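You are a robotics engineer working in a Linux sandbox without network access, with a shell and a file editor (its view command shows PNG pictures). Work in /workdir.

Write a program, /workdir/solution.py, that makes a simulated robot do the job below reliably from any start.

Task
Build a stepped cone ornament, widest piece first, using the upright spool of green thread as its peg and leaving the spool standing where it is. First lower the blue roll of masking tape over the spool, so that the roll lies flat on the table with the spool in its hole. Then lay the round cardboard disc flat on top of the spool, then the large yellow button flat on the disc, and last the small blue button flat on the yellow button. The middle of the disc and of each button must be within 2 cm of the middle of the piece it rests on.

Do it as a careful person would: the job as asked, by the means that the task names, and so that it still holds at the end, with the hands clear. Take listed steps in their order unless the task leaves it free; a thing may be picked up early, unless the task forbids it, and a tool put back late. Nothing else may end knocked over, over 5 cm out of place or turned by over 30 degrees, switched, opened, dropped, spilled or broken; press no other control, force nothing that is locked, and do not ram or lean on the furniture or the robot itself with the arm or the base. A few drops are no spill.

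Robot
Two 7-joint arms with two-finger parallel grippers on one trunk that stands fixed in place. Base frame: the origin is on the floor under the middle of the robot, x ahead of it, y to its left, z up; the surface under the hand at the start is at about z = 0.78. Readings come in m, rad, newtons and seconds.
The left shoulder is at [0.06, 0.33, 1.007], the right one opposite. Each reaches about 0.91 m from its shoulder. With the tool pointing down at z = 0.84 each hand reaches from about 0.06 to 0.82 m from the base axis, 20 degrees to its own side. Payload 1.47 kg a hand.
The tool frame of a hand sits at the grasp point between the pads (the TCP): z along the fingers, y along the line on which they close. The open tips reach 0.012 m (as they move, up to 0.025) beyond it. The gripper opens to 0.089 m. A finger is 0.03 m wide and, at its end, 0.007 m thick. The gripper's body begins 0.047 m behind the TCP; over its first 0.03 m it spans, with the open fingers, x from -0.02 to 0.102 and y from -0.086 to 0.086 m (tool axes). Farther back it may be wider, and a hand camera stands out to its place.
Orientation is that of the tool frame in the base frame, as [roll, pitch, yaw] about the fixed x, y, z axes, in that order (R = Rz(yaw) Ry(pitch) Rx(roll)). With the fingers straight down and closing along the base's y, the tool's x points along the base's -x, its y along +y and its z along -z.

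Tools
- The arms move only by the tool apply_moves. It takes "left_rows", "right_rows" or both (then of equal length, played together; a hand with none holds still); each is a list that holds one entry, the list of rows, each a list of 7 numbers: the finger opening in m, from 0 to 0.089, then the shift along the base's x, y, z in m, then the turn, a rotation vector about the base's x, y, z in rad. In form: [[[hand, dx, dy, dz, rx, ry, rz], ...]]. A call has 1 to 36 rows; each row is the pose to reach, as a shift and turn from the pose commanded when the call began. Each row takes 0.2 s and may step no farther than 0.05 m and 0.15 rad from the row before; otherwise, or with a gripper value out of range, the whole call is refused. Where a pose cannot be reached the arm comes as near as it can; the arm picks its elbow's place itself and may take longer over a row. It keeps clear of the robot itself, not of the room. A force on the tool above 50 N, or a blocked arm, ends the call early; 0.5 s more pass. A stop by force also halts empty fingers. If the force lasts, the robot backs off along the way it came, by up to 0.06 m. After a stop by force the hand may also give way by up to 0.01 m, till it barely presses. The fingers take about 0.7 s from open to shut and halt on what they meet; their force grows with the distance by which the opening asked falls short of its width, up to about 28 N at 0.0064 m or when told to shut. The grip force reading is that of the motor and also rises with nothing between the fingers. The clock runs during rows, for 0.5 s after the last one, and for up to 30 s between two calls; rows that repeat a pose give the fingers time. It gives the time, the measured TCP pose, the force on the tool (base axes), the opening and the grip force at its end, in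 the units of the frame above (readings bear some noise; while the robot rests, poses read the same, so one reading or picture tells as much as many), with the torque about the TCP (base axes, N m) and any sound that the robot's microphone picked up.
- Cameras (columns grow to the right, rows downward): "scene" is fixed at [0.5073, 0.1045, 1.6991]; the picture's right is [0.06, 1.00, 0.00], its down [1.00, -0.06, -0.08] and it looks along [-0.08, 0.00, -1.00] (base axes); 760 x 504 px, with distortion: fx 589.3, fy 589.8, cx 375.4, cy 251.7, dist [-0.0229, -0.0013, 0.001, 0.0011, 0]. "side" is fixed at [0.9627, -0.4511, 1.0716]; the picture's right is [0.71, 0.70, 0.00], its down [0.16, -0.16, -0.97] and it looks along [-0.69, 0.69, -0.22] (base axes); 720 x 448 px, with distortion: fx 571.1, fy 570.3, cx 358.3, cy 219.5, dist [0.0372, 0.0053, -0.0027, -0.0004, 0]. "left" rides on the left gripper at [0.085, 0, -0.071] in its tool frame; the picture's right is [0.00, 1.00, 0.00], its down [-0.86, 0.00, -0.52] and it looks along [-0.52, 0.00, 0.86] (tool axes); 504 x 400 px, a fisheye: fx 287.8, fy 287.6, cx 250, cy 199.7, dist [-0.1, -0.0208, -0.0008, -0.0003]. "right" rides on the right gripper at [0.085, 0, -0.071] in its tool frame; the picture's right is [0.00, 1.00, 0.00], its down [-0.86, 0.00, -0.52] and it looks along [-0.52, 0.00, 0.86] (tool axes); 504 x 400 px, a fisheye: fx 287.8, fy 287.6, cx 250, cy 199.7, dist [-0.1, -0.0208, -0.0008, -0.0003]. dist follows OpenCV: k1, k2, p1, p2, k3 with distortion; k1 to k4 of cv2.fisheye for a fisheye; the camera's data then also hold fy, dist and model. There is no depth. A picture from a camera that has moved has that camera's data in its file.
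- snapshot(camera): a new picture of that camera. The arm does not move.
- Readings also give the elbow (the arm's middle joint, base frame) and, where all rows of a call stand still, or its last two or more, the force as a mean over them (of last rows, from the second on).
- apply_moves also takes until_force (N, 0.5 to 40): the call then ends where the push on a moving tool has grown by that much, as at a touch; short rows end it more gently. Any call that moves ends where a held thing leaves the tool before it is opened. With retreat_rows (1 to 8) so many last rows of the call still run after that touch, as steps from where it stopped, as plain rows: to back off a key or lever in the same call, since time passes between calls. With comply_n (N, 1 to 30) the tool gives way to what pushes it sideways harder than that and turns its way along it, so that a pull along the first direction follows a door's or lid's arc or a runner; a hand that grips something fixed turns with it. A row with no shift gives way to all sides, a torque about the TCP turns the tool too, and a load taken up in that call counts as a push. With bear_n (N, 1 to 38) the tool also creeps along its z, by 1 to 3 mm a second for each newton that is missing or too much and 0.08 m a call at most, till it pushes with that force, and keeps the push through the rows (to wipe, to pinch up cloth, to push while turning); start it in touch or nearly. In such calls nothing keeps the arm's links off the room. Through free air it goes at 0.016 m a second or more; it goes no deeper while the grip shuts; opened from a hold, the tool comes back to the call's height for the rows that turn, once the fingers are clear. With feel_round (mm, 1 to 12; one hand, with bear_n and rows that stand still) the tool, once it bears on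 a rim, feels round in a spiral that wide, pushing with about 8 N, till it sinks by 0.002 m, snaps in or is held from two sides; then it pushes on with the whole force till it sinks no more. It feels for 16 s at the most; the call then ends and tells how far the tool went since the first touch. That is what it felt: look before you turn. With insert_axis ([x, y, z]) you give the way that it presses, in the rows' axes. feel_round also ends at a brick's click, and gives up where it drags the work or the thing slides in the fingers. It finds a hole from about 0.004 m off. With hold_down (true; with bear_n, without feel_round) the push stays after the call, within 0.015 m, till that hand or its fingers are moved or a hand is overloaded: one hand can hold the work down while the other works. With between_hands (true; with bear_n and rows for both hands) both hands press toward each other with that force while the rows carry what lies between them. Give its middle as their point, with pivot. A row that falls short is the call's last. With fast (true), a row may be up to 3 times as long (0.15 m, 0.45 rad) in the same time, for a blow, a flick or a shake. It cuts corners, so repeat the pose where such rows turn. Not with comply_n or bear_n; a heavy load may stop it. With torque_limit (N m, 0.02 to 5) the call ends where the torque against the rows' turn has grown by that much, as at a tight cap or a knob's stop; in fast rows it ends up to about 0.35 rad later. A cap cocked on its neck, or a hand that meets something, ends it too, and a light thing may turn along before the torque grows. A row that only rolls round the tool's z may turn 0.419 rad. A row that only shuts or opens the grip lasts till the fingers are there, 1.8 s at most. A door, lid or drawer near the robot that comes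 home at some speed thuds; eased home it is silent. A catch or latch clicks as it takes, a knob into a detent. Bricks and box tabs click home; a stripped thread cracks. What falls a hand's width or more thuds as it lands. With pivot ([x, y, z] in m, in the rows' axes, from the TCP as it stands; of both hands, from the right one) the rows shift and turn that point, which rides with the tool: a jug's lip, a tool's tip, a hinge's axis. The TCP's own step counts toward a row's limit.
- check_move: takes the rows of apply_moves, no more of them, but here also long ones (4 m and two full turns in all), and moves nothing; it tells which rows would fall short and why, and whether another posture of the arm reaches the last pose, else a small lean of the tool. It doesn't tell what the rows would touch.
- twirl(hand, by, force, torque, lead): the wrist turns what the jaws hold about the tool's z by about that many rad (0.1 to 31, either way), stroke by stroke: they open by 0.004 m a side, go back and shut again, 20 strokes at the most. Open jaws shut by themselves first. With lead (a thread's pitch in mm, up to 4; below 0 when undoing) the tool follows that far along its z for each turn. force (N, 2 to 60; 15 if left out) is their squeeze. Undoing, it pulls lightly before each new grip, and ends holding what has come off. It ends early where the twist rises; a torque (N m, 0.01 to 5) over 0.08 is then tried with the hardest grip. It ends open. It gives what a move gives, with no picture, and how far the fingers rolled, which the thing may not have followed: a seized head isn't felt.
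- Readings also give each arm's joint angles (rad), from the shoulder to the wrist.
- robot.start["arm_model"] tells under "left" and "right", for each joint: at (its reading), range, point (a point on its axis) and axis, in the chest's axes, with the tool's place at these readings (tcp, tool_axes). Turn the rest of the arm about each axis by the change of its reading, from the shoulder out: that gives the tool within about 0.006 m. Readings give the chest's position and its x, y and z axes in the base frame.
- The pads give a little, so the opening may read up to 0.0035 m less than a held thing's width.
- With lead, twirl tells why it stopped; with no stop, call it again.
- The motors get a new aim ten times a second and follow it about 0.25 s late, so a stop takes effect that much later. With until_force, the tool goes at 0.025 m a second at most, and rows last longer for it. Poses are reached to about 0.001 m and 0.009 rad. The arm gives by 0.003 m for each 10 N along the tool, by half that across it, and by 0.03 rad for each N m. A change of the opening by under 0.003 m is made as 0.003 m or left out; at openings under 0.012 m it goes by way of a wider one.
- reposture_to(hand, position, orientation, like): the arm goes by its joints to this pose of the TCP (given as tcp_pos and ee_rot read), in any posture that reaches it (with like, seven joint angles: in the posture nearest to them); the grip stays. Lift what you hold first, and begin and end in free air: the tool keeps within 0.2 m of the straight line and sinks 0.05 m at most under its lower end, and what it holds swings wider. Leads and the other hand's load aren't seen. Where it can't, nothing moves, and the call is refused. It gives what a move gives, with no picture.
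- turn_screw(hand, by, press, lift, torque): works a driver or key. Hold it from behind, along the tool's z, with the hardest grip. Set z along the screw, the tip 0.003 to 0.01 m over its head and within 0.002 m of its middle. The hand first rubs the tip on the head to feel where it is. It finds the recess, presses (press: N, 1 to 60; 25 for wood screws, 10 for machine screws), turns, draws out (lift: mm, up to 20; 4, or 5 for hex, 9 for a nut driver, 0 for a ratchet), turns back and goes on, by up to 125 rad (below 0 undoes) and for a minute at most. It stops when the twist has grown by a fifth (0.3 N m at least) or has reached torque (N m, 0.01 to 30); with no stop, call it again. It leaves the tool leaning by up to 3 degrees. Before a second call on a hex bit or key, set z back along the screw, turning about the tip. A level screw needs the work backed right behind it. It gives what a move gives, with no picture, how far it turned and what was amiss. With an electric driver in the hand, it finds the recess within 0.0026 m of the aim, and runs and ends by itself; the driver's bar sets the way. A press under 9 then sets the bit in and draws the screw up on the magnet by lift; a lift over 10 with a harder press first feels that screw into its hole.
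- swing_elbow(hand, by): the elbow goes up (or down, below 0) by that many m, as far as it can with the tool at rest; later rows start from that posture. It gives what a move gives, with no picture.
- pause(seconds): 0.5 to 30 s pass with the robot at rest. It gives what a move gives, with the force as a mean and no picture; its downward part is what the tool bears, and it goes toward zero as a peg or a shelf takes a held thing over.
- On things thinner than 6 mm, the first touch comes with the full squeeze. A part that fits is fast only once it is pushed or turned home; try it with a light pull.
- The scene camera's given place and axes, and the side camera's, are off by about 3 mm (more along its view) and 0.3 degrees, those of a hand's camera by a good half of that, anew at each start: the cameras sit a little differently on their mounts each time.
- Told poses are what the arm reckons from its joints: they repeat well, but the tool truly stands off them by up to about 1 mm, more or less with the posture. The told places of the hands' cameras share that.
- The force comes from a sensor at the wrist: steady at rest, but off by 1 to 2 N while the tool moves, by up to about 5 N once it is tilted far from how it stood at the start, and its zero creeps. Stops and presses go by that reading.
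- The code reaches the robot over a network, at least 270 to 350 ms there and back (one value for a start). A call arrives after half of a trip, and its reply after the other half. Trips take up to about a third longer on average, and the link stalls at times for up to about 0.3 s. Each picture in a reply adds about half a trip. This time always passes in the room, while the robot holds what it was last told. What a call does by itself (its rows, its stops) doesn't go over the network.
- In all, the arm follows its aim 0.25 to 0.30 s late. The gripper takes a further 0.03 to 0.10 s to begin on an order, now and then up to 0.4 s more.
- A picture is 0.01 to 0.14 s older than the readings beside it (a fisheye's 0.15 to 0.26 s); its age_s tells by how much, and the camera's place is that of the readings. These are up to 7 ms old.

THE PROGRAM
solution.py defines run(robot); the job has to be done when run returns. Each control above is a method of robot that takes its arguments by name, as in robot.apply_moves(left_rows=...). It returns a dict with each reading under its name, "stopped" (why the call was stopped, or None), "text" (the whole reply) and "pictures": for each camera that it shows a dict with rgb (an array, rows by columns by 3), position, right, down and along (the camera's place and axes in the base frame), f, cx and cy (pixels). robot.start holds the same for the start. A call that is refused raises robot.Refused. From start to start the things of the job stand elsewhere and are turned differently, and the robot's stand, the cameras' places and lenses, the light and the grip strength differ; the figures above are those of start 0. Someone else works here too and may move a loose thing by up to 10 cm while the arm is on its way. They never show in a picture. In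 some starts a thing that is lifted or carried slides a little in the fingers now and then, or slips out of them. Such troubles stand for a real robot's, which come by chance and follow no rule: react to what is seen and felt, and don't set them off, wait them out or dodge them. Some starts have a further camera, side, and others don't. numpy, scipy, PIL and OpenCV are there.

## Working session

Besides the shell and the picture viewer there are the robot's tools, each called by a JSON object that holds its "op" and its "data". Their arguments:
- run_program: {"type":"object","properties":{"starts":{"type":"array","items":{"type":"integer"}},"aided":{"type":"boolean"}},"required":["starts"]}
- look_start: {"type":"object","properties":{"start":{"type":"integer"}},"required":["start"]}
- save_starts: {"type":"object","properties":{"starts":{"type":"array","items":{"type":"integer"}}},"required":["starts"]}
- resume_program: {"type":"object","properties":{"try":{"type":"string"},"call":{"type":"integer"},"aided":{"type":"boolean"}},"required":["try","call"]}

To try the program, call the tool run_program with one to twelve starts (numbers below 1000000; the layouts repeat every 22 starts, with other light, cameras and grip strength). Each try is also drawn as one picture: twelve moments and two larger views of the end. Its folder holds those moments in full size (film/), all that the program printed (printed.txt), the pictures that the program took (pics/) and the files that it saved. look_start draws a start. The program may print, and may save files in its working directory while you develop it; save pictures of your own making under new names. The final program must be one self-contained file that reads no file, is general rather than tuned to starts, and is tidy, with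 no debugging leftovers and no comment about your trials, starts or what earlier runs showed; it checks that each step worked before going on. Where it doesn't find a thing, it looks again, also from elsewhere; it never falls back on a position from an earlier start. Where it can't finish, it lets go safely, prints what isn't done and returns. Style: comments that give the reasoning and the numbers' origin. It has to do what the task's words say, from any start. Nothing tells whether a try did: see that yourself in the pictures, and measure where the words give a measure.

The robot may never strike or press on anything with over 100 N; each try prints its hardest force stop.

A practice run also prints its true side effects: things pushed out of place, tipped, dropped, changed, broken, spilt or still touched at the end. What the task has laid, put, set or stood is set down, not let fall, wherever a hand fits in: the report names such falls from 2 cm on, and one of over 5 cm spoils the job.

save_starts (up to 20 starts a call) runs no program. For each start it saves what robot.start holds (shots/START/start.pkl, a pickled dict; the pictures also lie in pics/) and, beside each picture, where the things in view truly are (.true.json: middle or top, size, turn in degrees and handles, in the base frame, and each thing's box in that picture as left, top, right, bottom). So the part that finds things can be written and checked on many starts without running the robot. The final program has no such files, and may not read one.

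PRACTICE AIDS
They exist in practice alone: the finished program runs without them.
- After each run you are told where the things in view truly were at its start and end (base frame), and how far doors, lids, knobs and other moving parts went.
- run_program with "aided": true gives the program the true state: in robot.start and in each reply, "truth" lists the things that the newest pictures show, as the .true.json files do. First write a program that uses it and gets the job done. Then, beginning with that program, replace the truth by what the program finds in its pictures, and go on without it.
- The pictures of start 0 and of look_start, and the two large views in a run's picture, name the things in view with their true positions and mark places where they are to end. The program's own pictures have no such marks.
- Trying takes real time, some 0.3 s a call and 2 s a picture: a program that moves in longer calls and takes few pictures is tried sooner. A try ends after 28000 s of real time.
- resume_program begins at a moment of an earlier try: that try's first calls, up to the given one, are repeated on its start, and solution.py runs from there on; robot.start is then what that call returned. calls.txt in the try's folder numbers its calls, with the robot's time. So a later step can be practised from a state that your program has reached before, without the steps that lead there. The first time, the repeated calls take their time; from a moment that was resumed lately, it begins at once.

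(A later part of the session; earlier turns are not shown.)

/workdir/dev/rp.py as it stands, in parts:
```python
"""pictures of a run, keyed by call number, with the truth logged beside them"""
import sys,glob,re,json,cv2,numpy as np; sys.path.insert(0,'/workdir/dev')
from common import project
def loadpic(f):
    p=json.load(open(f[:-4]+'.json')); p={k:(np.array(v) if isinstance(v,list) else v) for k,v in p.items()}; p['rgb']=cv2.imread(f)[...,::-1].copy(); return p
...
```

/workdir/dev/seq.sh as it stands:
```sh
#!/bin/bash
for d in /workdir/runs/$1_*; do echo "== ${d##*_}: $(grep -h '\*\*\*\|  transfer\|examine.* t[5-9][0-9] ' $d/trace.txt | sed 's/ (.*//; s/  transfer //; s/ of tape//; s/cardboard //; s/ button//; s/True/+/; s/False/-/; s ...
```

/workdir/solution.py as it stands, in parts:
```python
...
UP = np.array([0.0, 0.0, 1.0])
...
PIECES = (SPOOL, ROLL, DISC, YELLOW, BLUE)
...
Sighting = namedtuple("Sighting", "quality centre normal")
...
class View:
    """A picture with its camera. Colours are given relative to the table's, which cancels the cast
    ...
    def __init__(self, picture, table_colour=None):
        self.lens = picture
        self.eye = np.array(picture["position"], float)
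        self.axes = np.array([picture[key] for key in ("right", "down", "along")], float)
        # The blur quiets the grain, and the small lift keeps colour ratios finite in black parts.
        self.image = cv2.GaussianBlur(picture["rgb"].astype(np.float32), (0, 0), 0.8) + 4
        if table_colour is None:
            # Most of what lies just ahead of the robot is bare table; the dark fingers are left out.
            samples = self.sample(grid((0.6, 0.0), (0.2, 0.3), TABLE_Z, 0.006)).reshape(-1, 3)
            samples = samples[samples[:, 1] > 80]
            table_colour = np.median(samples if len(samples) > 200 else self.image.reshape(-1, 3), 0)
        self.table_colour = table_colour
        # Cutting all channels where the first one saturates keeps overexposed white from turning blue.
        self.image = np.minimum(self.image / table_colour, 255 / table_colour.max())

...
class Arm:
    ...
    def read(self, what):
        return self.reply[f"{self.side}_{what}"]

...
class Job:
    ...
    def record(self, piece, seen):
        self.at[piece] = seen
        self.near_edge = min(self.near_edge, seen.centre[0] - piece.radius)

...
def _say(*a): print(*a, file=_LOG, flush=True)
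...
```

{"op": "resume_program", "data": {"try": "034_start3", "call": 288, "aided": true}}

```text
start 3: the program crashed; ended at 580 s after 1 calls; force stops 0; side effects: none; picture: runs/036_start3/film.png
truly, at the start (base frame, m): masking tape middle [0.391, 0.291, 0.792], turned 112.0 degrees; marble table top [0.735, 0.0, 0.78], turned -90.0 degrees; cardboard disc middle [0.375, -0.078, 0.782], turned 124.0 degrees; thread spool middle [0.608, 0.075, 0.801], turned -90.0 degrees; button middle [0.446, 0.041, 0.782], turned -175.0 degrees; button middle [0.479, 0.072, 0.782], turned -133.0 degrees; button middle [0.645, -0.262, 0.782], turned -90.0 degrees; wide blue brush middle [0.615, 0.37, 0.786], turned -88.0 degrees; button middle [0.628, -0.335, 0.782], turned 51.0 degrees; thin red brush middle [0.65, 0.36, 0.783], turned -82.0 degrees; button middle [0.619, -0.372, 0.782], turned 98.0 degrees; red paint pot middle [0.73, 0.27, 0.802], turned -90.0 degrees; drip tile middle [0.72, -0.345, 0.783], turned -82.0 degrees
truly, at the end (base frame, m): masking tape middle [0.608, 0.074, 0.792], turned 94.0 degrees; marble table top [0.735, 0.0, 0.78], turned -90.0 degrees; cardboard disc middle [0.604, 0.063, 0.81], turned 154.0 degrees; thread spool middle [0.609, 0.078, 0.801], turned -89.0 degrees; button middle [0.598, 0.055, 0.79], turned 168.0 degrees; button middle [0.597, 0.048, 0.789], turned -126.0 degrees; crayon middle [0.615, -0.47, 0.784], turned -90.0 degrees; eraser middle [0.62, -0.57, 0.786], turned -90.0 degrees; wide blue brush middle [0.615, 0.37, 0.786], turned -88.0 degrees; button middle [0.619, -0.372, 0.782], turned 98.0 degrees; button middle [0.628, -0.335, 0.782], turned 51.0 degrees; sponge middle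 [0.66, 0.57, 0.796]
truly, parts that move: loaded hot glue stick slides from 0 (shut) to 46 (open) mm: 0 at the start, 0 to 0 on the way, 0 at the end; glue gun trigger turns from 0 (shut) to 24 (open) degrees: -0 at the start, -0 to -0 on the way, -0 at the end
Traceback (most recent call last):
  File "solution.py", line 996, in run
    job.build()
    ~~~~~~~~~^^
  File "solution.py", line 969, in build
    self.survey()
    ~~~~~~~~~~~^^
  File "solution.py", line 1035, in g
    t = _time.process_time(); r = f(self, *a, **k); _say(" ", name, show(self, a, r), f"({_time.process_time() - t:.2f}s)"); return r
                                  ~^^^^^^^^^^^^^^^
  File "solution.py", line 694, in survey
    view = self.picture("scene")
  File "solution.py", line 1030, in _pic
    return View(r["pictures"][camera], self.table_colours[camera])
                                       ~~~~~~~~~~~~~~~~~~^^^^^^^^
KeyError: 'scene'
```

{"op": "resume_program", "data": {"try": "035_start9", "call": 126, "aided": true}}

```text
start 9: the program crashed; ended at 242 s after 1 calls; force stops 0; side effects: none; picture: runs/037_start9/film.png
truly, at the start (base frame, m): masking tape middle [0.494, 0.127, 0.792], turned 111.0 degrees; marble table top [0.785, 0.0, 0.78], turned -90.0 degrees; cardboard disc middle [0.497, -0.104, 0.782], turned -64.0 degrees; thread spool middle [0.651, -0.034, 0.801], turned -90.0 degrees; button middle [0.564, -0.203, 0.782], turned 88.0 degrees; button middle [0.544, 0.034, 0.782], turned -134.0 degrees; wide blue brush middle [0.665, 0.37, 0.786], turned -88.0 degrees; button middle [0.695, -0.262, 0.782], turned -90.0 degrees; button middle [0.678, -0.335, 0.782], turned 51.0 degrees; thin red brush middle [0.7, 0.36, 0.783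], turned -82.0 degrees; button middle [0.669, -0.372, 0.782], turned 98.0 degrees; red paint pot middle [0.78, 0.27, 0.802], turned -90.0 degrees
truly, at the end (base frame, m): masking tape middle [0.652, -0.035, 0.792], turned 130.0 degrees; marble table top [0.785, 0.0, 0.78], turned -90.0 degrees; cardboard disc middle [0.654, -0.035, 0.825], turned -65.0 degrees; thread spool middle [0.651, -0.034, 0.801], turned -90.0 degrees; button middle [0.655, -0.04, 0.829], turned 103.0 degrees; button middle [0.661, -0.065, 0.791], turned -158.0 degrees
truly, parts that move: glue gun trigger turns from 0 (shut) to 24 (open) degrees: -0 at the start, -0 to -0 on the way, -0 at the end; loaded hot glue stick slides from 0 (shut) to 46 (open) mm: 0 at the start, 0 to 0 on the way, 0 at the end
Traceback (most recent call last):
  File "solution.py", line 996, in run
    job.build()
    ~~~~~~~~~^^
  File "solution.py", line 969, in build
    self.survey()
    ~~~~~~~~~~~^^
  File "solution.py", line 1035, in g
    t = _time.process_time(); r = f(self, *a, **k); _say(" ", name, show(self, a, r), f"({_time.process_time() - t:.2f}s)"); return r
                                  ~^^^^^^^^^^^^^^^
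  File "solution.py", line 694, in survey
    view = self.picture("scene")
  File "solution.py", line 1030, in _pic
    return View(r["pictures"][camera], self.table_colours[camera])
                                       ~~~~~~~~~~~~~~~~~~^^^^^^^^
KeyError: 'scene'
```

{"op": "resume_program", "data": {"try": "035_start14", "call": 109, "aided": true}}

```text
start 14: the program crashed; ended at 200 s after 1 calls; force stops 0; side effects: none; picture: runs/038_start14/film.png
truly, at the start (base frame, m): masking tape middle [0.51, 0.111, 0.792], turned -175.0 degrees; marble table top [0.735, 0.05, 0.78], turned -90.0 degrees; cardboard disc middle [0.387, 0.008, 0.782], turned -173.0 degrees; thread spool middle [0.692, 0.089, 0.801], turned -90.0 degrees; button middle [0.557, -0.026, 0.782], turned -4.0 degrees; button middle [0.571, 0.247, 0.782], turned 171.0 degrees; wide blue brush middle [0.615, 0.42, 0.786], turned -88.0 degrees; thin red brush middle [0.65, 0.41, 0.783], turned -82.0 degrees; button middle [0.645, -0.212, 0.782], turned -90.0 degrees; red paint pot middle [0.73, 0.32, 0.802], turned -90.0 degrees; button middle [0.628, -0.285, 0.782], turned 51.0 degrees
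truly, at the end (base frame, m): masking tape middle [0.691, 0.09, 0.792], turned -166.0 degrees; marble table top [0.735, 0.05, 0.78], turned -90.0 degrees; cardboard disc middle [0.694, 0.089, 0.825], turned -164.0 degrees; thread spool middle [0.692, 0.089, 0.801], turned -90.0 degrees; button middle [0.694, 0.09, 0.829], turned 9.0 degrees; button middle [0.671, 0.11, 0.791], turned -115.0 degrees; eraser middle [0.62, -0.52, 0.786], turned -90.0 degrees; wide blue brush middle [0.615, 0.42, 0.786], turned -88.0 degrees; crayon middle [0.615, -0.42, 0.784], turned -90.0 degrees; thin red brush middle [0.65, 0.41, 0.783], turned -82.0 degrees; button middle [0.619, -0.322, 0.782], turned 98.0 degrees
truly, parts that move: loaded hot glue stick slides from 0 (shut) to 46 (open) mm: 0 at the start, 0 to 0 on the way, 0 at the end; glue gun trigger turns from 0 (shut) to 24 (open) degrees: -0 at the start, -0 to -0 on the way, -0 at the end
Traceback (most recent call last):
  File "solution.py", line 996, in run
    job.build()
    ~~~~~~~~~^^
  File "solution.py", line 969, in build
    self.survey()
    ~~~~~~~~~~~^^
  File "solution.py", line 1035, in g
    t = _time.process_time(); r = f(self, *a, **k); _say(" ", name, show(self, a, r), f"({_time.process_time() - t:.2f}s)"); return r
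                                  ~^^^^^^^^^^^^^^^
  File "solution.py", line 694, in survey
    view = self.picture("scene")
  File "solution.py", line 1030, in _pic
    return View(r["pictures"][camera], self.table_colours[camera])
                                       ~~~~~~~~~~~~~~~~~~^^^^^^^^
KeyError: 'scene'
```

```bash
cd /workdir && cat dev/mk.sh; cat > dev/mkresume.py <<'E'
"""solution.py = main + logging + the colour references of the given earlier tries"""
import sys,subprocess; sys.path.insert(0,'/workdir/dev')
from rp import *; import main as M, os
ref={}
for run in sys.argv[1:]:
    pics={c:loadpic(f'/workdir/runs/{run}/pics/000_{c}.png') for c in ('scene','side','left','right') if os.path.exists(f'/workdir/runs/{run}/pics/000_{c}.png')}
    ref[tuple(pics['scene']['position'].round(3).tolist())]={c:M.View(p).table_colour.tolist() for c,p in pics.items()}
open('/tmp/res.py','w').write(f'''

# ===== development shim: resumed tries have no start pictures =====
_REF = {ref!r}
_init = Job.__init__
def _i(self, robot):
    robot.start["pictures"] = {{}}
    _init(self, robot)
    p = robot.snapshot(camera="scene")["pictures"]["scene"]["position"]; _say("    #0 picture scene")
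    self.table_colours = {{c: np.array(v, np.float32) for c, v in _REF[min(_REF, key=lambda k: np.linalg.norm(np.subtract(k, p)))].items()}}
Job.__init__ = _i
''')
subprocess.run(['/workdir/dev/mk.sh','/tmp/res.py'])
E
python3 dev/mkresume.py 034_start3 035_start9 035_start14 035_start10 035_start0 034_start8; tail -12 solution.py | cut -c1-200
```

```text
#!/bin/bash
cd /workdir; cat dev/main.py dev/shim.py "$@" > solution.py; python3 -c "import ast;ast.parse(open('solution.py').read())"
_wrap("transfer", lambda self, a, r: f"{a[0].name} {r} {'aside' if len(a) > 2 else ''}")


# ===== development shim: resumed tries have no start pictures =====
_REF = {(0.668, 0.227, 2.062): {'scene': [155.98770141601562, 154.31008911132812, 147.03604125976562], 'side': [170.7310028076172, 162.33441162109375, 148.05728149414062], 'left': [186.33517456054688,
_init = Job.__init__
def _i(self, robot):
    robot.start["pictures"] = {}
    _init(self, robot)
    p = robot.snapshot(camera="scene")["pictures"]["scene"]["position"]; _say("    #0 picture scene")
    self.table_colours = {c: np.array(v, np.float32) for c, v in _REF[min(_REF, key=lambda k: np.linalg.norm(np.subtract(k, p)))].items()}
Job.__init__ = _i
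```

{"op": "resume_program", "data": {"try": "034_start3", "call": 288, "aided": true}}

```text
start 3: the program ran to its end; ended at 1008 s after 216 calls; force stops 0; side effects: none; picture: runs/039_start3/film.png
truly, at the start (base frame, m): masking tape middle [0.391, 0.291, 0.792], turned 112.0 degrees; marble table top [0.735, 0.0, 0.78], turned -90.0 degrees; cardboard disc middle [0.375, -0.078, 0.782], turned 124.0 degrees; thread spool middle [0.608, 0.075, 0.801], turned -90.0 degrees; button middle [0.446, 0.041, 0.782], turned -175.0 degrees; button middle [0.479, 0.072, 0.782], turned -133.0 degrees; button middle [0.645, -0.262, 0.782], turned -90.0 degrees; wide blue brush middle [0.615, 0.37, 0.786], turned -88.0 degrees; button middle [0.628, -0.335, 0.782], turned 51.0 degrees; thin red brush middle [0.65, 0.36, 0.783], turned -82.0 degrees; button middle [0.619, -0.372, 0.782], turned 98.0 degrees; red paint pot middle [0.73, 0.27, 0.802], turned -90.0 degrees; drip tile middle [0.72, -0.345, 0.783], turned -82.0 degrees
truly, at the end (base frame, m): masking tape middle [0.611, 0.078, 0.792], turned 94.0 degrees; marble table top [0.735, 0.0, 0.78], turned -90.0 degrees; cardboard disc middle [0.61, 0.078, 0.825], turned 75.0 degrees; thread spool middle [0.609, 0.078, 0.801], turned -89.0 degrees; button middle [0.709, 0.131, 0.782], turned -94.0 degrees; button middle [0.715, 0.129, 0.785], turned -29.0 degrees; crayon middle [0.615, -0.47, 0.784], turned -90.0 degrees; eraser middle [0.62, -0.57, 0.786], turned -90.0 degrees; wide blue brush middle [0.615, 0.37, 0.786], turned -88.0 degrees; button middle [0.619, -0.372, 0.782], turned 98.0 degrees; button middle [0.628, -0.335, 0.782], turned 51.0 degrees; sponge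 middle [0.66, 0.57, 0.796]
truly, parts that move: loaded hot glue stick slides from 0 (shut) to 46 (open) mm: 0 at the start, 0 to 0 on the way, 0 at the end; glue gun trigger turns from 0 (shut) to 24 (open) degrees: -0 at the start, -0 to -0 on the way, -0 at the end
Stopped, as the yellow button can't be found. Not in place: yellow button, blue button
```

```bash
cd /workdir && grep -v "^    #\|  note\|recheck\|hindrance None\|free_spot" runs/039_start3/trace.txt | awk '{ if ($1=="truth") {t=$0} else { if (t!=p) print t; p=t; print } }' | sed 's/0\.\([0-9][0-9][0-9]\)[0-9]/\1/g' | cut -c1-190
```

```text
      truth maskin [608 074 792] t0; cardbo [604 063 810] t90; thread [609 078 801] t0; button [597 048 789] t49
  survey roll q0.00 [601 071 792] t0 (0.53s)
  examine spool True q0.96 [610 077 801] t0 cal [1, 0] (0.17s)
  examine cardboard disc False none cal [1, 3] (1.72s)
      truth maskin [608 074 792] t0; cardbo [604 063 810] t90; thread [609 078 801] t0; button [598 055 790] t54; button [597 048 789] t49
  examine cardboard disc True q0.76 [602 062 810] t90 cal [4, 3] (2.06s)
  plan cardboard disc cost 0.24 left lean 0.00 shift 0.000 left 0.0 turns 1.57 0.00 (0.06s)
  pick cardboard disc True (0.04s)
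  lower cardboard disc True rest 022 (0.02s)
  transfer cardboard disc True aside (0.08s)
      truth maskin [608 074 792] t0; cardbo [647 200 782] t180; thread [609 078 801] t0; button [597 056 782] t0; button [596 049 785] t0
  examine cardboard disc True q1.00 [646 200 782] t0 cal [5, 3] (0.15s)
  examine cardboard disc True q1.00 [646 200 782] t0 cal [6, 3] (0.14s)
  plan cardboard disc cost 0.00 left lean 0.00 shift 0.000 left 0.0 turns 0.00 0.00 (0.06s)
  pick cardboard disc True (0.07s)
      truth maskin [608 074 792] t0; cardbo [601 173 846] t180; thread [609 078 801] t0; button [597 056 782] t0; button [596 049 785] t0
  lower cardboard disc True rest 000 (0.00s)
  transfer cardboard disc True  (0.11s)
      truth maskin [608 074 792] t0; cardbo [610 077 825] t180; thread [609 078 801] t0; button [597 056 782] t0; button [596 049 785] t0
  examine cardboard disc True q0.90 [609 077 825] t0 cal [7, 3] (0.14s)
  examine yellow button False none cal [9, 3] (1.21s)
  examine roll of tape True q0.85 [608 074 792] t0 cal [10, 3] (0.14s)
  plan roll of tape cost 3.14 left lean 0.00 shift 0.000 left -046 turns 0.08 0.08 (0.05s)
  hindrance cardboard disc (0.00s)
  examine cardboard disc True q0.93 [609 077 825] t0 cal [11, 3] (0.15s)
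  plan cardboard disc cost 0.00 left lean 0.00 shift 0.000 left 0.0 turns 0.00 0.00 (0.08s)
  pick cardboard disc True (0.05s)
  lower cardboard disc True rest 000 (0.01s)
  transfer cardboard disc True aside (0.08s)
      truth maskin [608 074 792] t0; cardbo [661 200 782] t180; thread [609 078 801] t0; button [597 056 782] t0; button [596 049 785] t0
  examine cardboard disc True q1.00 [661 200 782] t0 cal [12, 3] (0.12s)
  examine roll of tape True q0.97 [608 074 792] t0 cal [13, 3] (0.13s)
  plan roll of tape cost 0.69 left lean 0.00 shift 0.000 left -046 turns 0.08 0.07 (0.06s)
  pick roll of tape True (0.04s)
  lower roll of tape True rest 001 (0.01s)
  transfer roll of tape True aside (0.06s)
      truth maskin [620 -051 792] t0; cardbo [661 200 782] t180; thread [609 078 801] t0; button [597 056 782] t0; button [596 050 785] t0
  examine roll of tape True q0.98 [620 -050 792] t0 cal [14, 3] (0.14s)
  examine yellow button False none cal [16, 3] (0.50s)
  examine roll of tape True q0.98 [620 -050 792] t0 cal [17, 3] (0.13s)
  plan roll of tape cost 1.05 left lean 0.00 shift 0.000 left 046 turns -0.07 -0.08 (0.07s)
  examine blue button True q1.00 [595 051 782] t0 cal [18, 3] (0.12s)
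  plan blue button cost 0.48 left lean 0.00 shift 0.011 left 0.0 turns -1.29 -0.00 (0.10s)
  pick blue button True (0.04s)
  lower blue button True rest 000 (0.01s)
  transfer blue button True aside (0.08s)
      truth maskin [620 -051 792] t0; cardbo [661 200 782] t180; thread [609 078 801] t0; button [709 131 782] t0; button [715 129 785] t0
  examine blue button True q1.00 [713 129 782] t0 cal [19, 3] (0.11s)
  examine roll of tape True q0.98 [620 -050 792] t0 cal [20, 3] (0.13s)
  plan roll of tape cost 1.05 left lean 0.00 shift 0.000 left 046 turns -0.07 -0.08 (0.08s)
  pick roll of tape True (0.04s)
      truth maskin [532 023 858] t0; cardbo [661 200 782] t180; thread [609 078 801] t0; button [709 131 782] t0; button [715 129 785] t0
  lower roll of tape True rest -000 (0.01s)
  transfer roll of tape True  (0.08s)
      truth maskin [611 078 792] t0; cardbo [661 200 782] t180; thread [609 078 801] t0; button [709 131 782] t0; button [715 129 785] t0
  examine roll of tape True q0.97 [610 078 792] t0 cal [21, 3] (0.19s)
  examine cardboard disc True q1.00 [661 200 782] t0 cal [22, 3] (0.17s)
  plan cardboard disc cost 0.00 left lean 0.00 shift 0.000 left 0.0 turns 0.00 0.00 (0.07s)
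  pick cardboard disc True (0.06s)
      truth maskin [611 078 792] t0; cardbo [602 173 847] t180; thread [609 078 801] t0; button [709 131 782] t0; button [715 129 785] t0
  lower cardboard disc True rest 000 (0.01s)
  transfer cardboard disc True  (0.10s)
      truth maskin [611 078 792] t0; cardbo [610 078 825] t180; thread [609 078 801] t0; button [709 131 782] t0; button [715 129 785] t0
  examine cardboard disc True q0.93 [610 078 825] t0 cal [23, 3] (0.14s)
  examine yellow button False none cal [25, 3] (1.14s)
```

{"op": "resume_program", "data": {"try": "035_start9", "call": 126, "aided": true}}

```text
start 9: the program ran to its end; ended at 271 s after 18 calls; force stops 0; side effects: none; picture: runs/040_start9/film.png
truly, at the start (base frame, m): masking tape middle [0.494, 0.127, 0.792], turned 111.0 degrees; marble table top [0.785, 0.0, 0.78], turned -90.0 degrees; cardboard disc middle [0.497, -0.104, 0.782], turned -64.0 degrees; thread spool middle [0.651, -0.034, 0.801], turned -90.0 degrees; button middle [0.564, -0.203, 0.782], turned 88.0 degrees; button middle [0.544, 0.034, 0.782], turned -134.0 degrees; wide blue brush middle [0.665, 0.37, 0.786], turned -88.0 degrees; button middle [0.695, -0.262, 0.782], turned -90.0 degrees; button middle [0.678, -0.335, 0.782], turned 51.0 degrees; thin red brush middle [0.7, 0.36, 0.783], turned -82.0 degrees; button middle [0.669, -0.372, 0.782], turned 98.0 degrees; red paint pot middle [0.78, 0.27, 0.802], turned -90.0 degrees
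truly, at the end (base frame, m): masking tape middle [0.652, -0.035, 0.792], turned 130.0 degrees; marble table top [0.785, 0.0, 0.78], turned -90.0 degrees; cardboard disc middle [0.654, -0.035, 0.825], turned -65.0 degrees; thread spool middle [0.651, -0.034, 0.801], turned -90.0 degrees; button middle [0.655, -0.04, 0.829], turned 103.0 degrees; button middle [0.661, -0.065, 0.791], turned -158.0 degrees
truly, parts that move: loaded hot glue stick slides from 0 (shut) to 46 (open) mm: 0 at the start, 0 to 0 on the way, 0 at the end
Stopped, as the spool can't be found standing upright. Not in place: roll of tape, cardboard disc, yellow button, blue button
```

{"op": "resume_program", "data": {"try": "035_start14", "call": 109, "aided": true}}

```text
start 14: the program ran to its end; ended at 228 s after 18 calls; force stops 0; side effects: none; picture: runs/041_start14/film.png
truly, at the start (base frame, m): masking tape middle [0.51, 0.111, 0.792], turned -175.0 degrees; marble table top [0.735, 0.05, 0.78], turned -90.0 degrees; cardboard disc middle [0.387, 0.008, 0.782], turned -173.0 degrees; thread spool middle [0.692, 0.089, 0.801], turned -90.0 degrees; button middle [0.557, -0.026, 0.782], turned -4.0 degrees; button middle [0.571, 0.247, 0.782], turned 171.0 degrees; wide blue brush middle [0.615, 0.42, 0.786], turned -88.0 degrees; thin red brush middle [0.65, 0.41, 0.783], turned -82.0 degrees; button middle [0.645, -0.212, 0.782], turned -90.0 degrees; red paint pot middle [0.73, 0.32, 0.802], turned -90.0 degrees; button middle [0.628, -0.285, 0.782], turned 51.0 degrees
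truly, at the end (base frame, m): masking tape middle [0.691, 0.09, 0.792], turned -166.0 degrees; marble table top [0.735, 0.05, 0.78], turned -90.0 degrees; cardboard disc middle [0.694, 0.089, 0.825], turned -164.0 degrees; thread spool middle [0.692, 0.089, 0.801], turned -90.0 degrees; button middle [0.694, 0.09, 0.829], turned 9.0 degrees; button middle [0.671, 0.11, 0.791], turned -115.0 degrees; eraser middle [0.62, -0.52, 0.786], turned -90.0 degrees; crayon middle [0.615, -0.42, 0.784], turned -90.0 degrees; wide blue brush middle [0.615, 0.42, 0.786], turned -88.0 degrees; button middle [0.619, -0.322, 0.782], turned 98.0 degrees; thin red brush middle [0.65, 0.41, 0.783], turned -82.0 degrees
truly, parts that move: glue gun trigger turns from 0 (shut) to 24 (open) degrees: -0 at the start, -0 to -0 on the way, -0 at the end; loaded hot glue stick slides from 0 (shut) to 46 (open) mm: 0 at the start, 0 to 0 on the way, 0 at the end
Stopped, as the spool can't be found standing upright. Not in place: roll of tape, cardboard disc, yellow button, blue button
```

{"op": "resume_program", "data": {"try": "035_start10", "call": 121, "aided": true}}

```text
start 10: the program ran to its end; ended at 253 s after 18 calls; force stops 0; side effects: none; picture: runs/042_start10/film.png
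truly, at the start (base frame, m): masking tape middle [0.596, 0.021, 0.792], turned 150.0 degrees; marble table top [0.785, 0.05, 0.78], turned -90.0 degrees; cardboard disc middle [0.469, -0.005, 0.782], turned -76.0 degrees; thread spool middle [0.593, 0.136, 0.801], turned -90.0 degrees; button middle [0.413, 0.003, 0.782], turned -118.0 degrees; button middle [0.426, 0.079, 0.782], turned -125.0 degrees; wide blue brush middle [0.665, 0.42, 0.786], turned -88.0 degrees; thin red brush middle [0.7, 0.41, 0.783], turned -82.0 degrees; red paint pot middle [0.78, 0.32, 0.802], turned -90.0 degrees; red paint cap middle [0.815, 0.375, 0.785], turned -90.0 degrees; brush water glass middle [0.8, 0.5, 0.826], turned -90.0 degrees; button middle [0.695, -0.212, 0.782], turned -90.0 degrees
truly, at the end (base frame, m): masking tape middle [0.593, 0.139, 0.792], turned 171.0 degrees; marble table top [0.785, 0.05, 0.78], turned -90.0 degrees; cardboard disc middle [0.594, 0.135, 0.825], turned -56.0 degrees; thread spool middle [0.593, 0.136, 0.801], turned -90.0 degrees; button middle [0.604, 0.136, 0.829], turned -96.0 degrees; button middle [0.628, 0.136, 0.815], turned -89.0 degrees
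truly, parts that move: loaded hot glue stick slides from 0 (shut) to 46 (open) mm: 0 at the start, 0 to 0 on the way, 0 at the end
Stopped, as the spool can't be found standing upright. Not in place: roll of tape, cardboard disc, yellow button, blue button
```

{"op": "resume_program", "data": {"try": "035_start0", "call": 92, "aided": true}}

```text
start 0: the program ran to its end; ended at 218 s after 24 calls; force stops 0; side effects: none; picture: runs/043_start0/film.png
truly, at the start (base frame, m): masking tape middle [0.491, 0.235, 0.792], turned -13.0 degrees; marble table top [0.785, 0.0, 0.78], turned -90.0 degrees; cardboard disc middle [0.618, -0.011, 0.782], turned -43.0 degrees; thread spool middle [0.637, 0.121, 0.801], turned -90.0 degrees; button middle [0.515, -0.016, 0.782], turned 139.0 degrees; button middle [0.456, 0.027, 0.782], turned 109.0 degrees; button middle [0.695, -0.262, 0.782], turned -90.0 degrees; button middle [0.678, -0.335, 0.782], turned 51.0 degrees; wide blue brush middle [0.665, 0.37, 0.786], turned -88.0 degrees; button middle [0.669, -0.372, 0.782], turned 98.0 degrees; thin red brush middle [0.7, 0.36, 0.783], turned -82.0 degrees
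truly, at the end (base frame, m): masking tape middle [0.638, 0.12, 0.792], turned -21.0 degrees; marble table top [0.785, 0.0, 0.78], turned -90.0 degrees; cardboard disc middle [0.656, 0.115, 0.809], turned -46.0 degrees; thread spool middle [0.637, 0.121, 0.801], turned -90.0 degrees; button middle [0.681, 0.101, 0.807], turned -178.0 degrees; button middle [0.695, 0.078, 0.782], turned -167.0 degrees
truly, parts that move: glue gun trigger turns from 0 (shut) to 24 (open) degrees: -0 at the start, -0 to -0 on the way, -0 at the end; loaded hot glue stick slides from 0 (shut) to 46 (open) mm: 0 at the start, 0 to 0 on the way, 0 at the end
Stopped, as the cardboard disc can't be found. Not in place: cardboard disc, yellow button, blue button
```

```bash
cd /workdir && python3 - <<'E'
p='dev/mkresume.py'
s=open(p).read()
s=s.replace("ref={}\n","ref={}; rec={}\n")
s=s.replace("open('/tmp/res.py'","""    l=[l for l in open(f'/workdir/runs/{run}/trace.txt') if l.startswith('  note')][-1]
    rec[list(ref)[-1]]={n:(float(q),[float(x) for x in c.split()]) for n,q,c in re.findall(r'(\\w{4}) q([\\d.]+) \\[([^\\]]+)\\]',l)}
open('/tmp/res.py'""")
s=s.replace("_REF = {ref!r}\n","_REF = {ref!r}\n_REC = {rec!r}\n")
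s=s.replace("Job.__init__ = _i\n","""    self.rec = _REC[min(_REF, key=lambda k: np.linalg.norm(np.subtract(k, p)))]
Job.__init__ = _i
_survey = Job.survey
def _sv(self):
    _survey(self)
    for piece in PIECES:
        if piece.name[:4] in self.rec:
            q, c = self.rec[piece.name[:4]]
            self.record(piece, Sighting(q, np.array(c), UP))
    self.near_edge = min(self.near_edge, 0.42)
Job.survey = _sv
""")
open(p,'w').write(s)
E
python3 dev/mkresume.py 035_start9 035_start14 035_start10 035_start0 034_start8; grep "^_REC" solution.py | cut -c1-900
cat > dev/story.sh <<'E'
#!/bin/bash
grep -v "^    #\|  note\|recheck\|hindrance None\|free_spot" /workdir/runs/$1/trace.txt | awk '{ if ($1=="truth") {t=$0} else { if (t!=p) print t; p=t; print } }' | sed 's/0\.\([0-9][0-9][0-9]\)[0-9]/\1/g; s/ cal .*//; s/ ([0-9.]*s)//' | cut -c1-170
E
chmod +x dev/story.sh
```

```text
_REC = {(0.721, -0.067, 1.64): {'spoo': (0.96, [0.6519, -0.0356, 0.8015]), 'roll': (0.88, [0.6522, -0.0348, 0.7925]), 'card': (0.93, [0.6531, -0.0347, 0.825]), 'yell': (1.0, [0.6538, -0.0397, 0.829]), 'blue': (0.0, [0.6521, -0.0626, 0.782])}, (0.772, -0.14, 1.988): {'spoo': (0.93, [0.6925, 0.0894, 0.8015]), 'roll': (0.98, [0.6914, 0.0904, 0.7925]), 'card': (0.9, [0.6937, 0.0891, 0.825]), 'yell': (1.0, [0.6941, 0.0898, 0.829]), 'blue': (0.0, [0.6732, 0.1073, 0.782])}, (0.648, 0.147, 1.69): {'spoo': (0.93, [0.594, 0.1359, 0.8015]), 'roll': (0.89, [0.5931, 0.1386, 0.7925]), 'card': (0.88, [0.5939, 0.135, 0.825]), 'yell': (1.0, [0.6032, 0.1364, 0.829]), 'blue': (0.0, [0.6247, 0.1362, 0.782])}, (0.507, 0.104, 1.699): {'spoo': (0.95, [0.6383, 0.1214, 0.8015]), 'roll': (0.92, [0.6383, 0.1212, 0.7925]), 'card': (0.0, [0.6393, 0.1218, 0.825]), 'yell': (1.0, [0.6818, 0.1014, 0.807]), 'blue': (1.0,
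```

{"op": "resume_program", "data": {"try": "035_start9", "call": 126, "aided": true}}

```text
start 9: the program ran to its end; ended at 1623 s after 661 calls; force stops 0; side effects: none; picture: runs/044_start9/film.png
truly, at the start (base frame, m): masking tape middle [0.494, 0.127, 0.792], turned 111.0 degrees; marble table top [0.785, 0.0, 0.78], turned -90.0 degrees; cardboard disc middle [0.497, -0.104, 0.782], turned -64.0 degrees; thread spool middle [0.651, -0.034, 0.801], turned -90.0 degrees; button middle [0.564, -0.203, 0.782], turned 88.0 degrees; button middle [0.544, 0.034, 0.782], turned -134.0 degrees; wide blue brush middle [0.665, 0.37, 0.786], turned -88.0 degrees; button middle [0.695, -0.262, 0.782], turned -90.0 degrees; button middle [0.678, -0.335, 0.782], turned 51.0 degrees; thin red brush middle [0.7, 0.36, 0.783], turned -82.0 degrees; button middle [0.669, -0.372, 0.782], turned 98.0 degrees; red paint pot middle [0.78, 0.27, 0.802], turned -90.0 degrees
truly, at the end (base frame, m): masking tape middle [0.562, 0.099, 0.792], turned 130.0 degrees; marble table top [0.785, 0.0, 0.78], turned -90.0 degrees; cardboard disc middle [0.611, -0.161, 0.782], turned -73.0 degrees; thread spool middle [0.651, -0.034, 0.801], turned -90.0 degrees; button middle [0.611, -0.165, 0.786], turned 94.0 degrees; button middle [0.675, -0.059, 0.791], turned -149.0 degrees
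truly, parts that move: glue gun trigger turns from 0 (shut) to 24 (open) degrees: -0 at the start, -0 to -0 on the way, -0 at the end; loaded hot glue stick slides from 0 (shut) to 46 (open) mm: 0 at the start, 0 to 0 on the way, 0 at the end
Stopped, as the roll of tape would not stay in the hand or in its place. Not in place: roll of tape, cardboard disc, yellow button, blue button
```

{"op": "resume_program", "data": {"try": "035_start14", "call": 109, "aided": true}}

```text
start 14: the program ran to its end; ended at 563 s after 197 calls; force stops 0; side effects: none; picture: runs/045_start14/film.png
truly, at the start (base frame, m): masking tape middle [0.51, 0.111, 0.792], turned -175.0 degrees; marble table top [0.735, 0.05, 0.78], turned -90.0 degrees; cardboard disc middle [0.387, 0.008, 0.782], turned -173.0 degrees; thread spool middle [0.692, 0.089, 0.801], turned -90.0 degrees; button middle [0.557, -0.026, 0.782], turned -4.0 degrees; button middle [0.571, 0.247, 0.782], turned 171.0 degrees; wide blue brush middle [0.615, 0.42, 0.786], turned -88.0 degrees; thin red brush middle [0.65, 0.41, 0.783], turned -82.0 degrees; button middle [0.645, -0.212, 0.782], turned -90.0 degrees; red paint pot middle [0.73, 0.32, 0.802], turned -90.0 degrees; button middle [0.628, -0.285, 0.782], turned 51.0 degrees
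truly, at the end (base frame, m): masking tape middle [0.691, 0.087, 0.792], turned -180.0 degrees; marble table top [0.735, 0.05, 0.78], turned -90.0 degrees; cardboard disc middle [0.694, 0.088, 0.825], turned -157.0 degrees; thread spool middle [0.692, 0.089, 0.801], turned -90.0 degrees; button middle [0.694, 0.09, 0.829], turned 5.0 degrees; button middle [0.669, 0.105, 0.791], turned 65.0 degrees; wide blue brush middle [0.615, 0.42, 0.786], turned -88.0 degrees; eraser middle [0.62, -0.52, 0.786], turned -90.0 degrees; crayon middle [0.615, -0.42, 0.784], turned -90.0 degrees; thin red brush middle [0.65, 0.41, 0.783], turned -82.0 degrees; button middle [0.619, -0.322, 0.782], turned 98.0 degrees
truly, parts that move: glue gun trigger turns from 0 (shut) to 24 (open) degrees: -0 at the start, -0 to -0 on the way, -0 at the end; loaded hot glue stick slides from 0 (shut) to 46 (open) mm: 0 at the start, 0 to 0 on the way, 0 at the end
The cardboard disc slipped out of the fingers.
Stopped, as the blue button can't be found. Not in place: blue button
```

{"op": "resume_program", "data": {"try": "035_start10", "call": 121, "aided": true}}

```text
start 10: the program ran to its end; ended at 977 s after 404 calls; force stops 0; side effects: none; picture: runs/046_start10/film.png
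truly, at the start (base frame, m): masking tape middle [0.596, 0.021, 0.792], turned 150.0 degrees; marble table top [0.785, 0.05, 0.78], turned -90.0 degrees; cardboard disc middle [0.469, -0.005, 0.782], turned -76.0 degrees; thread spool middle [0.593, 0.136, 0.801], turned -90.0 degrees; button middle [0.413, 0.003, 0.782], turned -118.0 degrees; button middle [0.426, 0.079, 0.782], turned -125.0 degrees; wide blue brush middle [0.665, 0.42, 0.786], turned -88.0 degrees; thin red brush middle [0.7, 0.41, 0.783], turned -82.0 degrees; red paint pot middle [0.78, 0.32, 0.802], turned -90.0 degrees; red paint cap middle [0.815, 0.375, 0.785], turned -90.0 degrees; brush water glass middle [0.8, 0.5, 0.826], turned -90.0 degrees; button middle [0.695, -0.212, 0.782], turned -90.0 degrees
truly, at the end (base frame, m): masking tape middle [0.592, 0.137, 0.792], turned 167.0 degrees; marble table top [0.785, 0.05, 0.78], turned -90.0 degrees; cardboard disc middle [0.594, 0.136, 0.825], turned -62.0 degrees; thread spool middle [0.592, 0.136, 0.801], turned -90.0 degrees; button middle [0.594, 0.137, 0.829], turned -96.0 degrees; button middle [0.592, 0.137, 0.832], turned -68.0 degrees
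truly, parts that move: loaded hot glue stick slides from 0 (shut) to 46 (open) mm: 0 at the start, 0 to 0 on the way, 0 at the end
The yellow button slipped out of the fingers.
The ornament is built.
```

{"op": "resume_program", "data": {"try": "035_start0", "call": 92, "aided": true}}

```text
start 0: the program ran to its end; ended at 317 s after 86 calls; force stops 0; side effects: none; picture: runs/047_start0/film.png
truly, at the start (base frame, m): masking tape middle [0.491, 0.235, 0.792], turned -13.0 degrees; marble table top [0.785, 0.0, 0.78], turned -90.0 degrees; cardboard disc middle [0.618, -0.011, 0.782], turned -43.0 degrees; thread spool middle [0.637, 0.121, 0.801], turned -90.0 degrees; button middle [0.515, -0.016, 0.782], turned 139.0 degrees; button middle [0.456, 0.027, 0.782], turned 109.0 degrees; button middle [0.695, -0.262, 0.782], turned -90.0 degrees; button middle [0.678, -0.335, 0.782], turned 51.0 degrees; wide blue brush middle [0.665, 0.37, 0.786], turned -88.0 degrees; button middle [0.669, -0.372, 0.782], turned 98.0 degrees; thin red brush middle [0.7, 0.36, 0.783], turned -82.0 degrees
truly, at the end (base frame, m): masking tape middle [0.638, 0.119, 0.792], turned -21.0 degrees; marble table top [0.785, 0.0, 0.78], turned -90.0 degrees; cardboard disc middle [0.638, 0.121, 0.825], turned -29.0 degrees; thread spool middle [0.637, 0.121, 0.801], turned -90.0 degrees; button middle [0.638, 0.121, 0.829], turned -176.0 degrees; button middle [0.639, 0.122, 0.832], turned -149.0 degrees
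The ornament is built.
```

```bash
cd /workdir && dev/story.sh 044_start9 | head -90; echo ======; dev/story.sh 045_start14 | head -80; dev/seq.sh 046
```

```text
      truth maskin [652 -035 792] t0; cardbo [654 -035 825] t0; thread [651 -034 801] t0; button [655 -040 829] t0; button [661 -065 791] t90
  survey roll q0.00 [649 -039 792] t0; yell q0.00 [647 -043 782] t0
  examine blue button False q0.00 [652 -062 782] t0
  examine blue button False q0.00 [652 -062 782] t0
  examine blue button False q0.00 [652 -062 782] t0
  examine roll of tape True q0.87 [652 -035 792] t0
  plan roll of tape cost 3.85 right lean 0.00 shift 0.000 left 046 turns -0.07 -0.08
  hindrance cardboard disc
  examine cardboard disc True q0.90 [653 -035 825] t0
  plan cardboard disc cost 0.00 right lean 0.00 shift 0.000 left 0.0 turns 0.00 0.00
  pick cardboard disc True
  lower cardboard disc True rest 000
  transfer cardboard disc True aside
      truth maskin [652 -035 792] t0; cardbo [611 -161 782] t0; thread [651 -034 801] t0; button [611 -165 786] t0; button [661 -065 791] t90
  examine cardboard disc True q1.00 [610 -160 782] t0
  examine roll of tape True q0.95 [652 -035 792] t0
  plan roll of tape cost 1.02 right lean 0.00 shift 0.000 left -046 turns 0.07 0.07
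  pick roll of tape False
  transfer roll of tape False aside
  examine roll of tape True q0.95 [652 -035 792] t0
  plan roll of tape cost 1.24 right lean 0.00 shift 0.000 left -046 turns -0.46 0.07
  pick roll of tape False
  transfer roll of tape False aside
      truth maskin [652 -035 792] t0; cardbo [611 -161 782] t0; thread [651 -034 801] t0; button [611 -165 786] t0; button [662 -065 791] t90
  examine roll of tape True q0.98 [652 -035 792] t0
  plan roll of tape cost 1.33 left lean 0.00 shift 0.000 left 046 turns -0.07 -0.08
  pick roll of tape True
  lower roll of tape True rest 000
  transfer roll of tape True aside
      truth maskin [569 101 792] t0; cardbo [611 -161 782] t0; thread [651 -034 801] t0; button [611 -165 786] t0; button [662 -065 791] t90
  examine roll of tape True q0.94 [569 101 792] t0
  examine blue button True q0.48 [577 055 770] t45
  examine roll of tape True q0.96 [569 101 792] t0
  plan roll of tape cost 1.05 right lean 0.00 shift 0.000 left -046 turns 0.07 0.07
  pick roll of tape True
      truth maskin [573 018 858] t0; cardbo [611 -161 782] t0; thread [651 -034 801] t0; button [611 -165 786] t0; button [662 -065 791] t90
  lower roll of tape False rest 015
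  lower roll of tape True rest -001
  transfer roll of tape True 
      truth maskin [563 101 792] t0; cardbo [611 -161 782] t0; thread [651 -034 801] t0; button [611 -165 786] t0; button [662 -065 791] t90
  examine spool True q0.96 [651 -034 801] t0
  examine roll of tape True q0.95 [562 100 792] t0
  plan roll of tape cost 1.05 right lean 0.00 shift 0.000 left -046 turns 0.07 0.07
  pick roll of tape True
      truth maskin [574 019 857] t0; cardbo [611 -161 782] t0; thread [651 -034 801] t0; button [611 -165 786] t0; button [662 -065 791] t90
  lower roll of tape False rest 015
  lower roll of tape True rest 000
  transfer roll of tape True 
      truth maskin [563 100 792] t0; cardbo [611 -161 782] t0; thread [651 -034 801] t0; button [611 -165 786] t0; button [662 -065 791] t90
  examine spool True q0.95 [651 -034 801] t0
  examine roll of tape True q0.95 [562 100 792] t0
  plan roll of tape cost 1.05 right lean 0.00 shift 0.000 left -046 turns 0.07 0.07
  pick roll of tape True
      truth maskin [573 019 858] t0; cardbo [611 -161 782] t0; thread [651 -034 801] t0; button [611 -165 786] t0; button [662 -065 791] t90
  lower roll of tape False rest 015
  lower roll of tape True rest 000
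  transfer roll of tape True 
      truth maskin [562 100 792] t0; cardbo [611 -161 782] t0; thread [651 -034 801] t0; button [611 -165 786] t0; button [660 -066 791] t90
  examine spool True q0.96 [651 -033 801] t0
  examine roll of tape True q0.96 [562 100 792] t0
  plan roll of tape cost 1.05 right lean 0.00 shift 0.000 left -046 turns 0.07 0.07
  pick roll of tape True
      truth maskin [573 019 858] t0; cardbo [611 -161 782] t0; thread [651 -034 801] t0; button [611 -165 786] t0; button [660 -066 791] t90
  lower roll of tape False rest 015
  lower roll of tape True rest -000
  transfer roll of tape True 
      truth maskin [562 100 792] t0; cardbo [611 -161 782] t0; thread [651 -034 801] t0; button [611 -165 786] t0; button [666 -063 791] t90
  examine spool True q0.96 [651 -034 801] t0
  examine roll of tape True q0.95 [562 100 792] t0
  plan roll of tape cost 1.05 right lean 0.00 shift 0.000 left -046 turns 0.07 0.07
  pick roll of tape True
      truth maskin [573 018 858] t0; cardbo [611 -161 782] t0; thread [651 -034 801] t0; button [611 -165 786] t0; button [666 -063 791] t90
  lower roll of tape False rest 015
  lower roll of tape True rest 000
  transfer roll of tape True 
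      truth maskin [563 100 792] t0; cardbo [611 -161 782] t0; thread [651 -034 801] t0; button [611 -165 786] t0; button [666 -063 791] t90
  examine spool True q0.96 [651 -033 801] t0
  examine roll of tape True q0.95 [562 100 792] t0
  plan roll of tape cost 1.05 right lean 0.00 shift 0.000 left -046 turns 0.07 0.07
  pick roll of tape True
      truth maskin [573 018 858] t0; cardbo [611 -161 782] t0; thread [651 -034 801] t0; button [611 -165 786] t0; button [666 -063 791] t90
  lower roll of tape False rest 015
  lower roll of tape True rest -000
  transfer roll of tape True 
      truth maskin [562 100 792] t0; cardbo [611 -161 782] t0; thread [651 -034 801] t0; button [611 -165 786] t0; button [665 -064 791] t90
  examine spool True q0.95 [651 -034 801] t0
  examine roll of tape True q0.94 [562 099 792] t0
  plan roll of tape cost 1.05 right lean 0.00 shift 0.000 left -046 turns 0.07 0.07
  pick roll of tape True
      truth maskin [573 019 858] t0; cardbo [611 -161 782] t0; thread [651 -034 801] t0; button [611 -165 786] t0; button [665 -064 791] t90
======
      truth maskin [691 090 792] t0; cardbo [694 089 825] t0; thread [692 089 801] t0; button [694 090 829] t0; button [671 110 791] t90
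  survey roll q0.00 [686 086 792] t0; yell q0.00 [686 095 782] t0
      truth maskin [691 090 792] t0; cardbo [694 089 825] t0; thread [692 089 801] t0; button [694 090 829] t0; button [671 110 791] t90; button [645 -212 782] t0
  examine blue button False q0.00 [673 107 782] t0
      truth maskin [691 090 792] t0; cardbo [694 089 825] t0; thread [692 089 801] t0; button [694 090 829] t0; button [671 110 791] t90
  examine blue button False q0.00 [673 107 782] t0
      truth maskin [691 090 792] t0; cardbo [694 089 825] t0; thread [692 089 801] t0; button [694 090 829] t0; button [671 110 791] t90; button [645 -212 782] t0
  examine blue button False q0.00 [673 107 782] t0
  examine roll of tape True q0.93 [691 090 792] t0
  plan roll of tape cost 3.90 left lean 0.00 shift 0.000 left 046 turns 1.01 -0.09
  hindrance cardboard disc
  examine cardboard disc True q0.90 [693 089 825] t0
  plan cardboard disc cost 0.00 left lean 0.00 shift 0.000 left 0.0 turns 0.00 0.00
  pick cardboard disc True
  lower cardboard disc True rest 001
  transfer cardboard disc True aside
      truth maskin [691 090 792] t0; cardbo [621 -021 782] t0; thread [692 089 801] t0; button [622 -020 786] t0; button [671 110 791] t90; button [645 -212 782] t0
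  examine cardboard disc True q1.00 [621 -020 782] t0
  examine roll of tape True q0.97 [691 091 792] t0
  plan roll of tape cost 0.92 left lean 0.00 shift 0.000 left 046 turns 0.19 -0.09
  pick roll of tape True
  lower roll of tape True rest -000
  transfer roll of tape True aside
      truth maskin [580 201 792] t0; cardbo [621 -021 782] t0; thread [692 089 801] t0; button [622 -020 786] t0; button [669 105 791] t90; button [645 -212 782] t0
  examine roll of tape True q0.98 [580 201 792] t0
  examine blue button True q0.53 [620 179 776] t30
  examine roll of tape True q0.98 [580 201 792] t0
  plan roll of tape cost 1.05 left lean 0.00 shift 0.000 left -046 turns 0.09 0.07
  pick roll of tape True
      truth maskin [675 182 858] t0; cardbo [621 -021 782] t0; thread [692 089 801] t0; button [622 -020 786] t0; button [669 105 791] t90; button [645 -212 782] t0
  lower roll of tape True rest -000
  transfer roll of tape True 
      truth maskin [691 087 792] t0; cardbo [621 -021 782] t0; thread [692 089 801] t0; button [622 -020 786] t0; button [669 105 791] t90; button [645 -212 782] t0
  examine roll of tape True q0.98 [691 087 792] t0
  examine cardboard disc True q1.00 [621 -020 782] t0
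  plan cardboard disc cost 0.00 left lean 0.00 shift 0.000 left 0.0 turns 0.00 0.00
  examine yellow button True q0.98 [621 -019 786] t0
  plan yellow button cost 0.00 left lean 0.00 shift 0.000 left 0.0 turns 0.00 0.00
  pick yellow button True
  lower yellow button True rest 000
  transfer yellow button True aside
      truth maskin [691 087 792] t0; cardbo [620 -023 782] t0; thread [692 089 801] t0; button [561 039 782] t0; button [669 105 791] t90; button [645 -212 782] t0
  examine yellow button True q1.00 [560 039 782] t0
  examine cardboard disc True q1.00 [620 -022 782] t0
  plan cardboard disc cost 0.00 left lean 0.00 shift 0.000 left 0.0 turns 0.00 0.00
  pick cardboard disc True
  transfer cardboard disc False 
      truth maskin [691 087 792] t0; cardbo [621 -024 782] t0; thread [692 089 801] t0; button [561 039 782] t0; button [669 105 791] t90; button [645 -212 782] t0
  examine cardboard disc True q1.00 [621 -022 782] t0
  plan cardboard disc cost 0.00 left lean 0.00 shift 0.000 left 0.0 turns 0.00 0.00
  pick cardboard disc True
      truth maskin [691 087 792] t0; cardbo [619 028 846] t0; thread [692 089 801] t0; button [561 039 782] t0; button [669 105 791] t90; button [645 -212 782] t0
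  lower cardboard disc True rest 001
  transfer cardboard disc True 
      truth maskin [691 087 792] t0; cardbo [694 088 825] t0; thread [692 089 801] t0; button [561 039 782] t0; button [669 105 791] t90; button [645 -212 782] t0
  examine cardboard disc True q0.90 [693 088 825] t0
  examine yellow button True q1.00 [560 039 782] t0
  plan yellow button cost 0.00 left lean 0.00 shift 0.000 left 0.0 turns 0.00 0.00
  pick yellow button True
      truth maskin [691 087 792] t0; cardbo [694 088 825] t0; thread [692 089 801] t0; button [634 040 846] t0; button [669 105 791] t90; button [645 -212 782] t0
  lower yellow button True rest 001
  transfer yellow button True 
      truth maskin [691 087 792] t0; cardbo [694 088 825] t0; thread [692 089 801] t0; button [694 090 829] t0; button [669 105 791] t90; button [645 -212 782] t0
  examine yellow button True q1.00 [693 089 829] t0
  examine blue button False q0.00 [620 179 776] t30
  examine blue button False q0.00 [620 179 776] t30
== start10: disc + aside;yellow + aside;disc + ;yellow + ;blue - aside;blue - aside;blue - aside;blue - aside;disc + aside;roll + aside;blue + aside;roll + ;yellow - aside;yellow + aside;disc + ;yellow + ;blue + ;
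```

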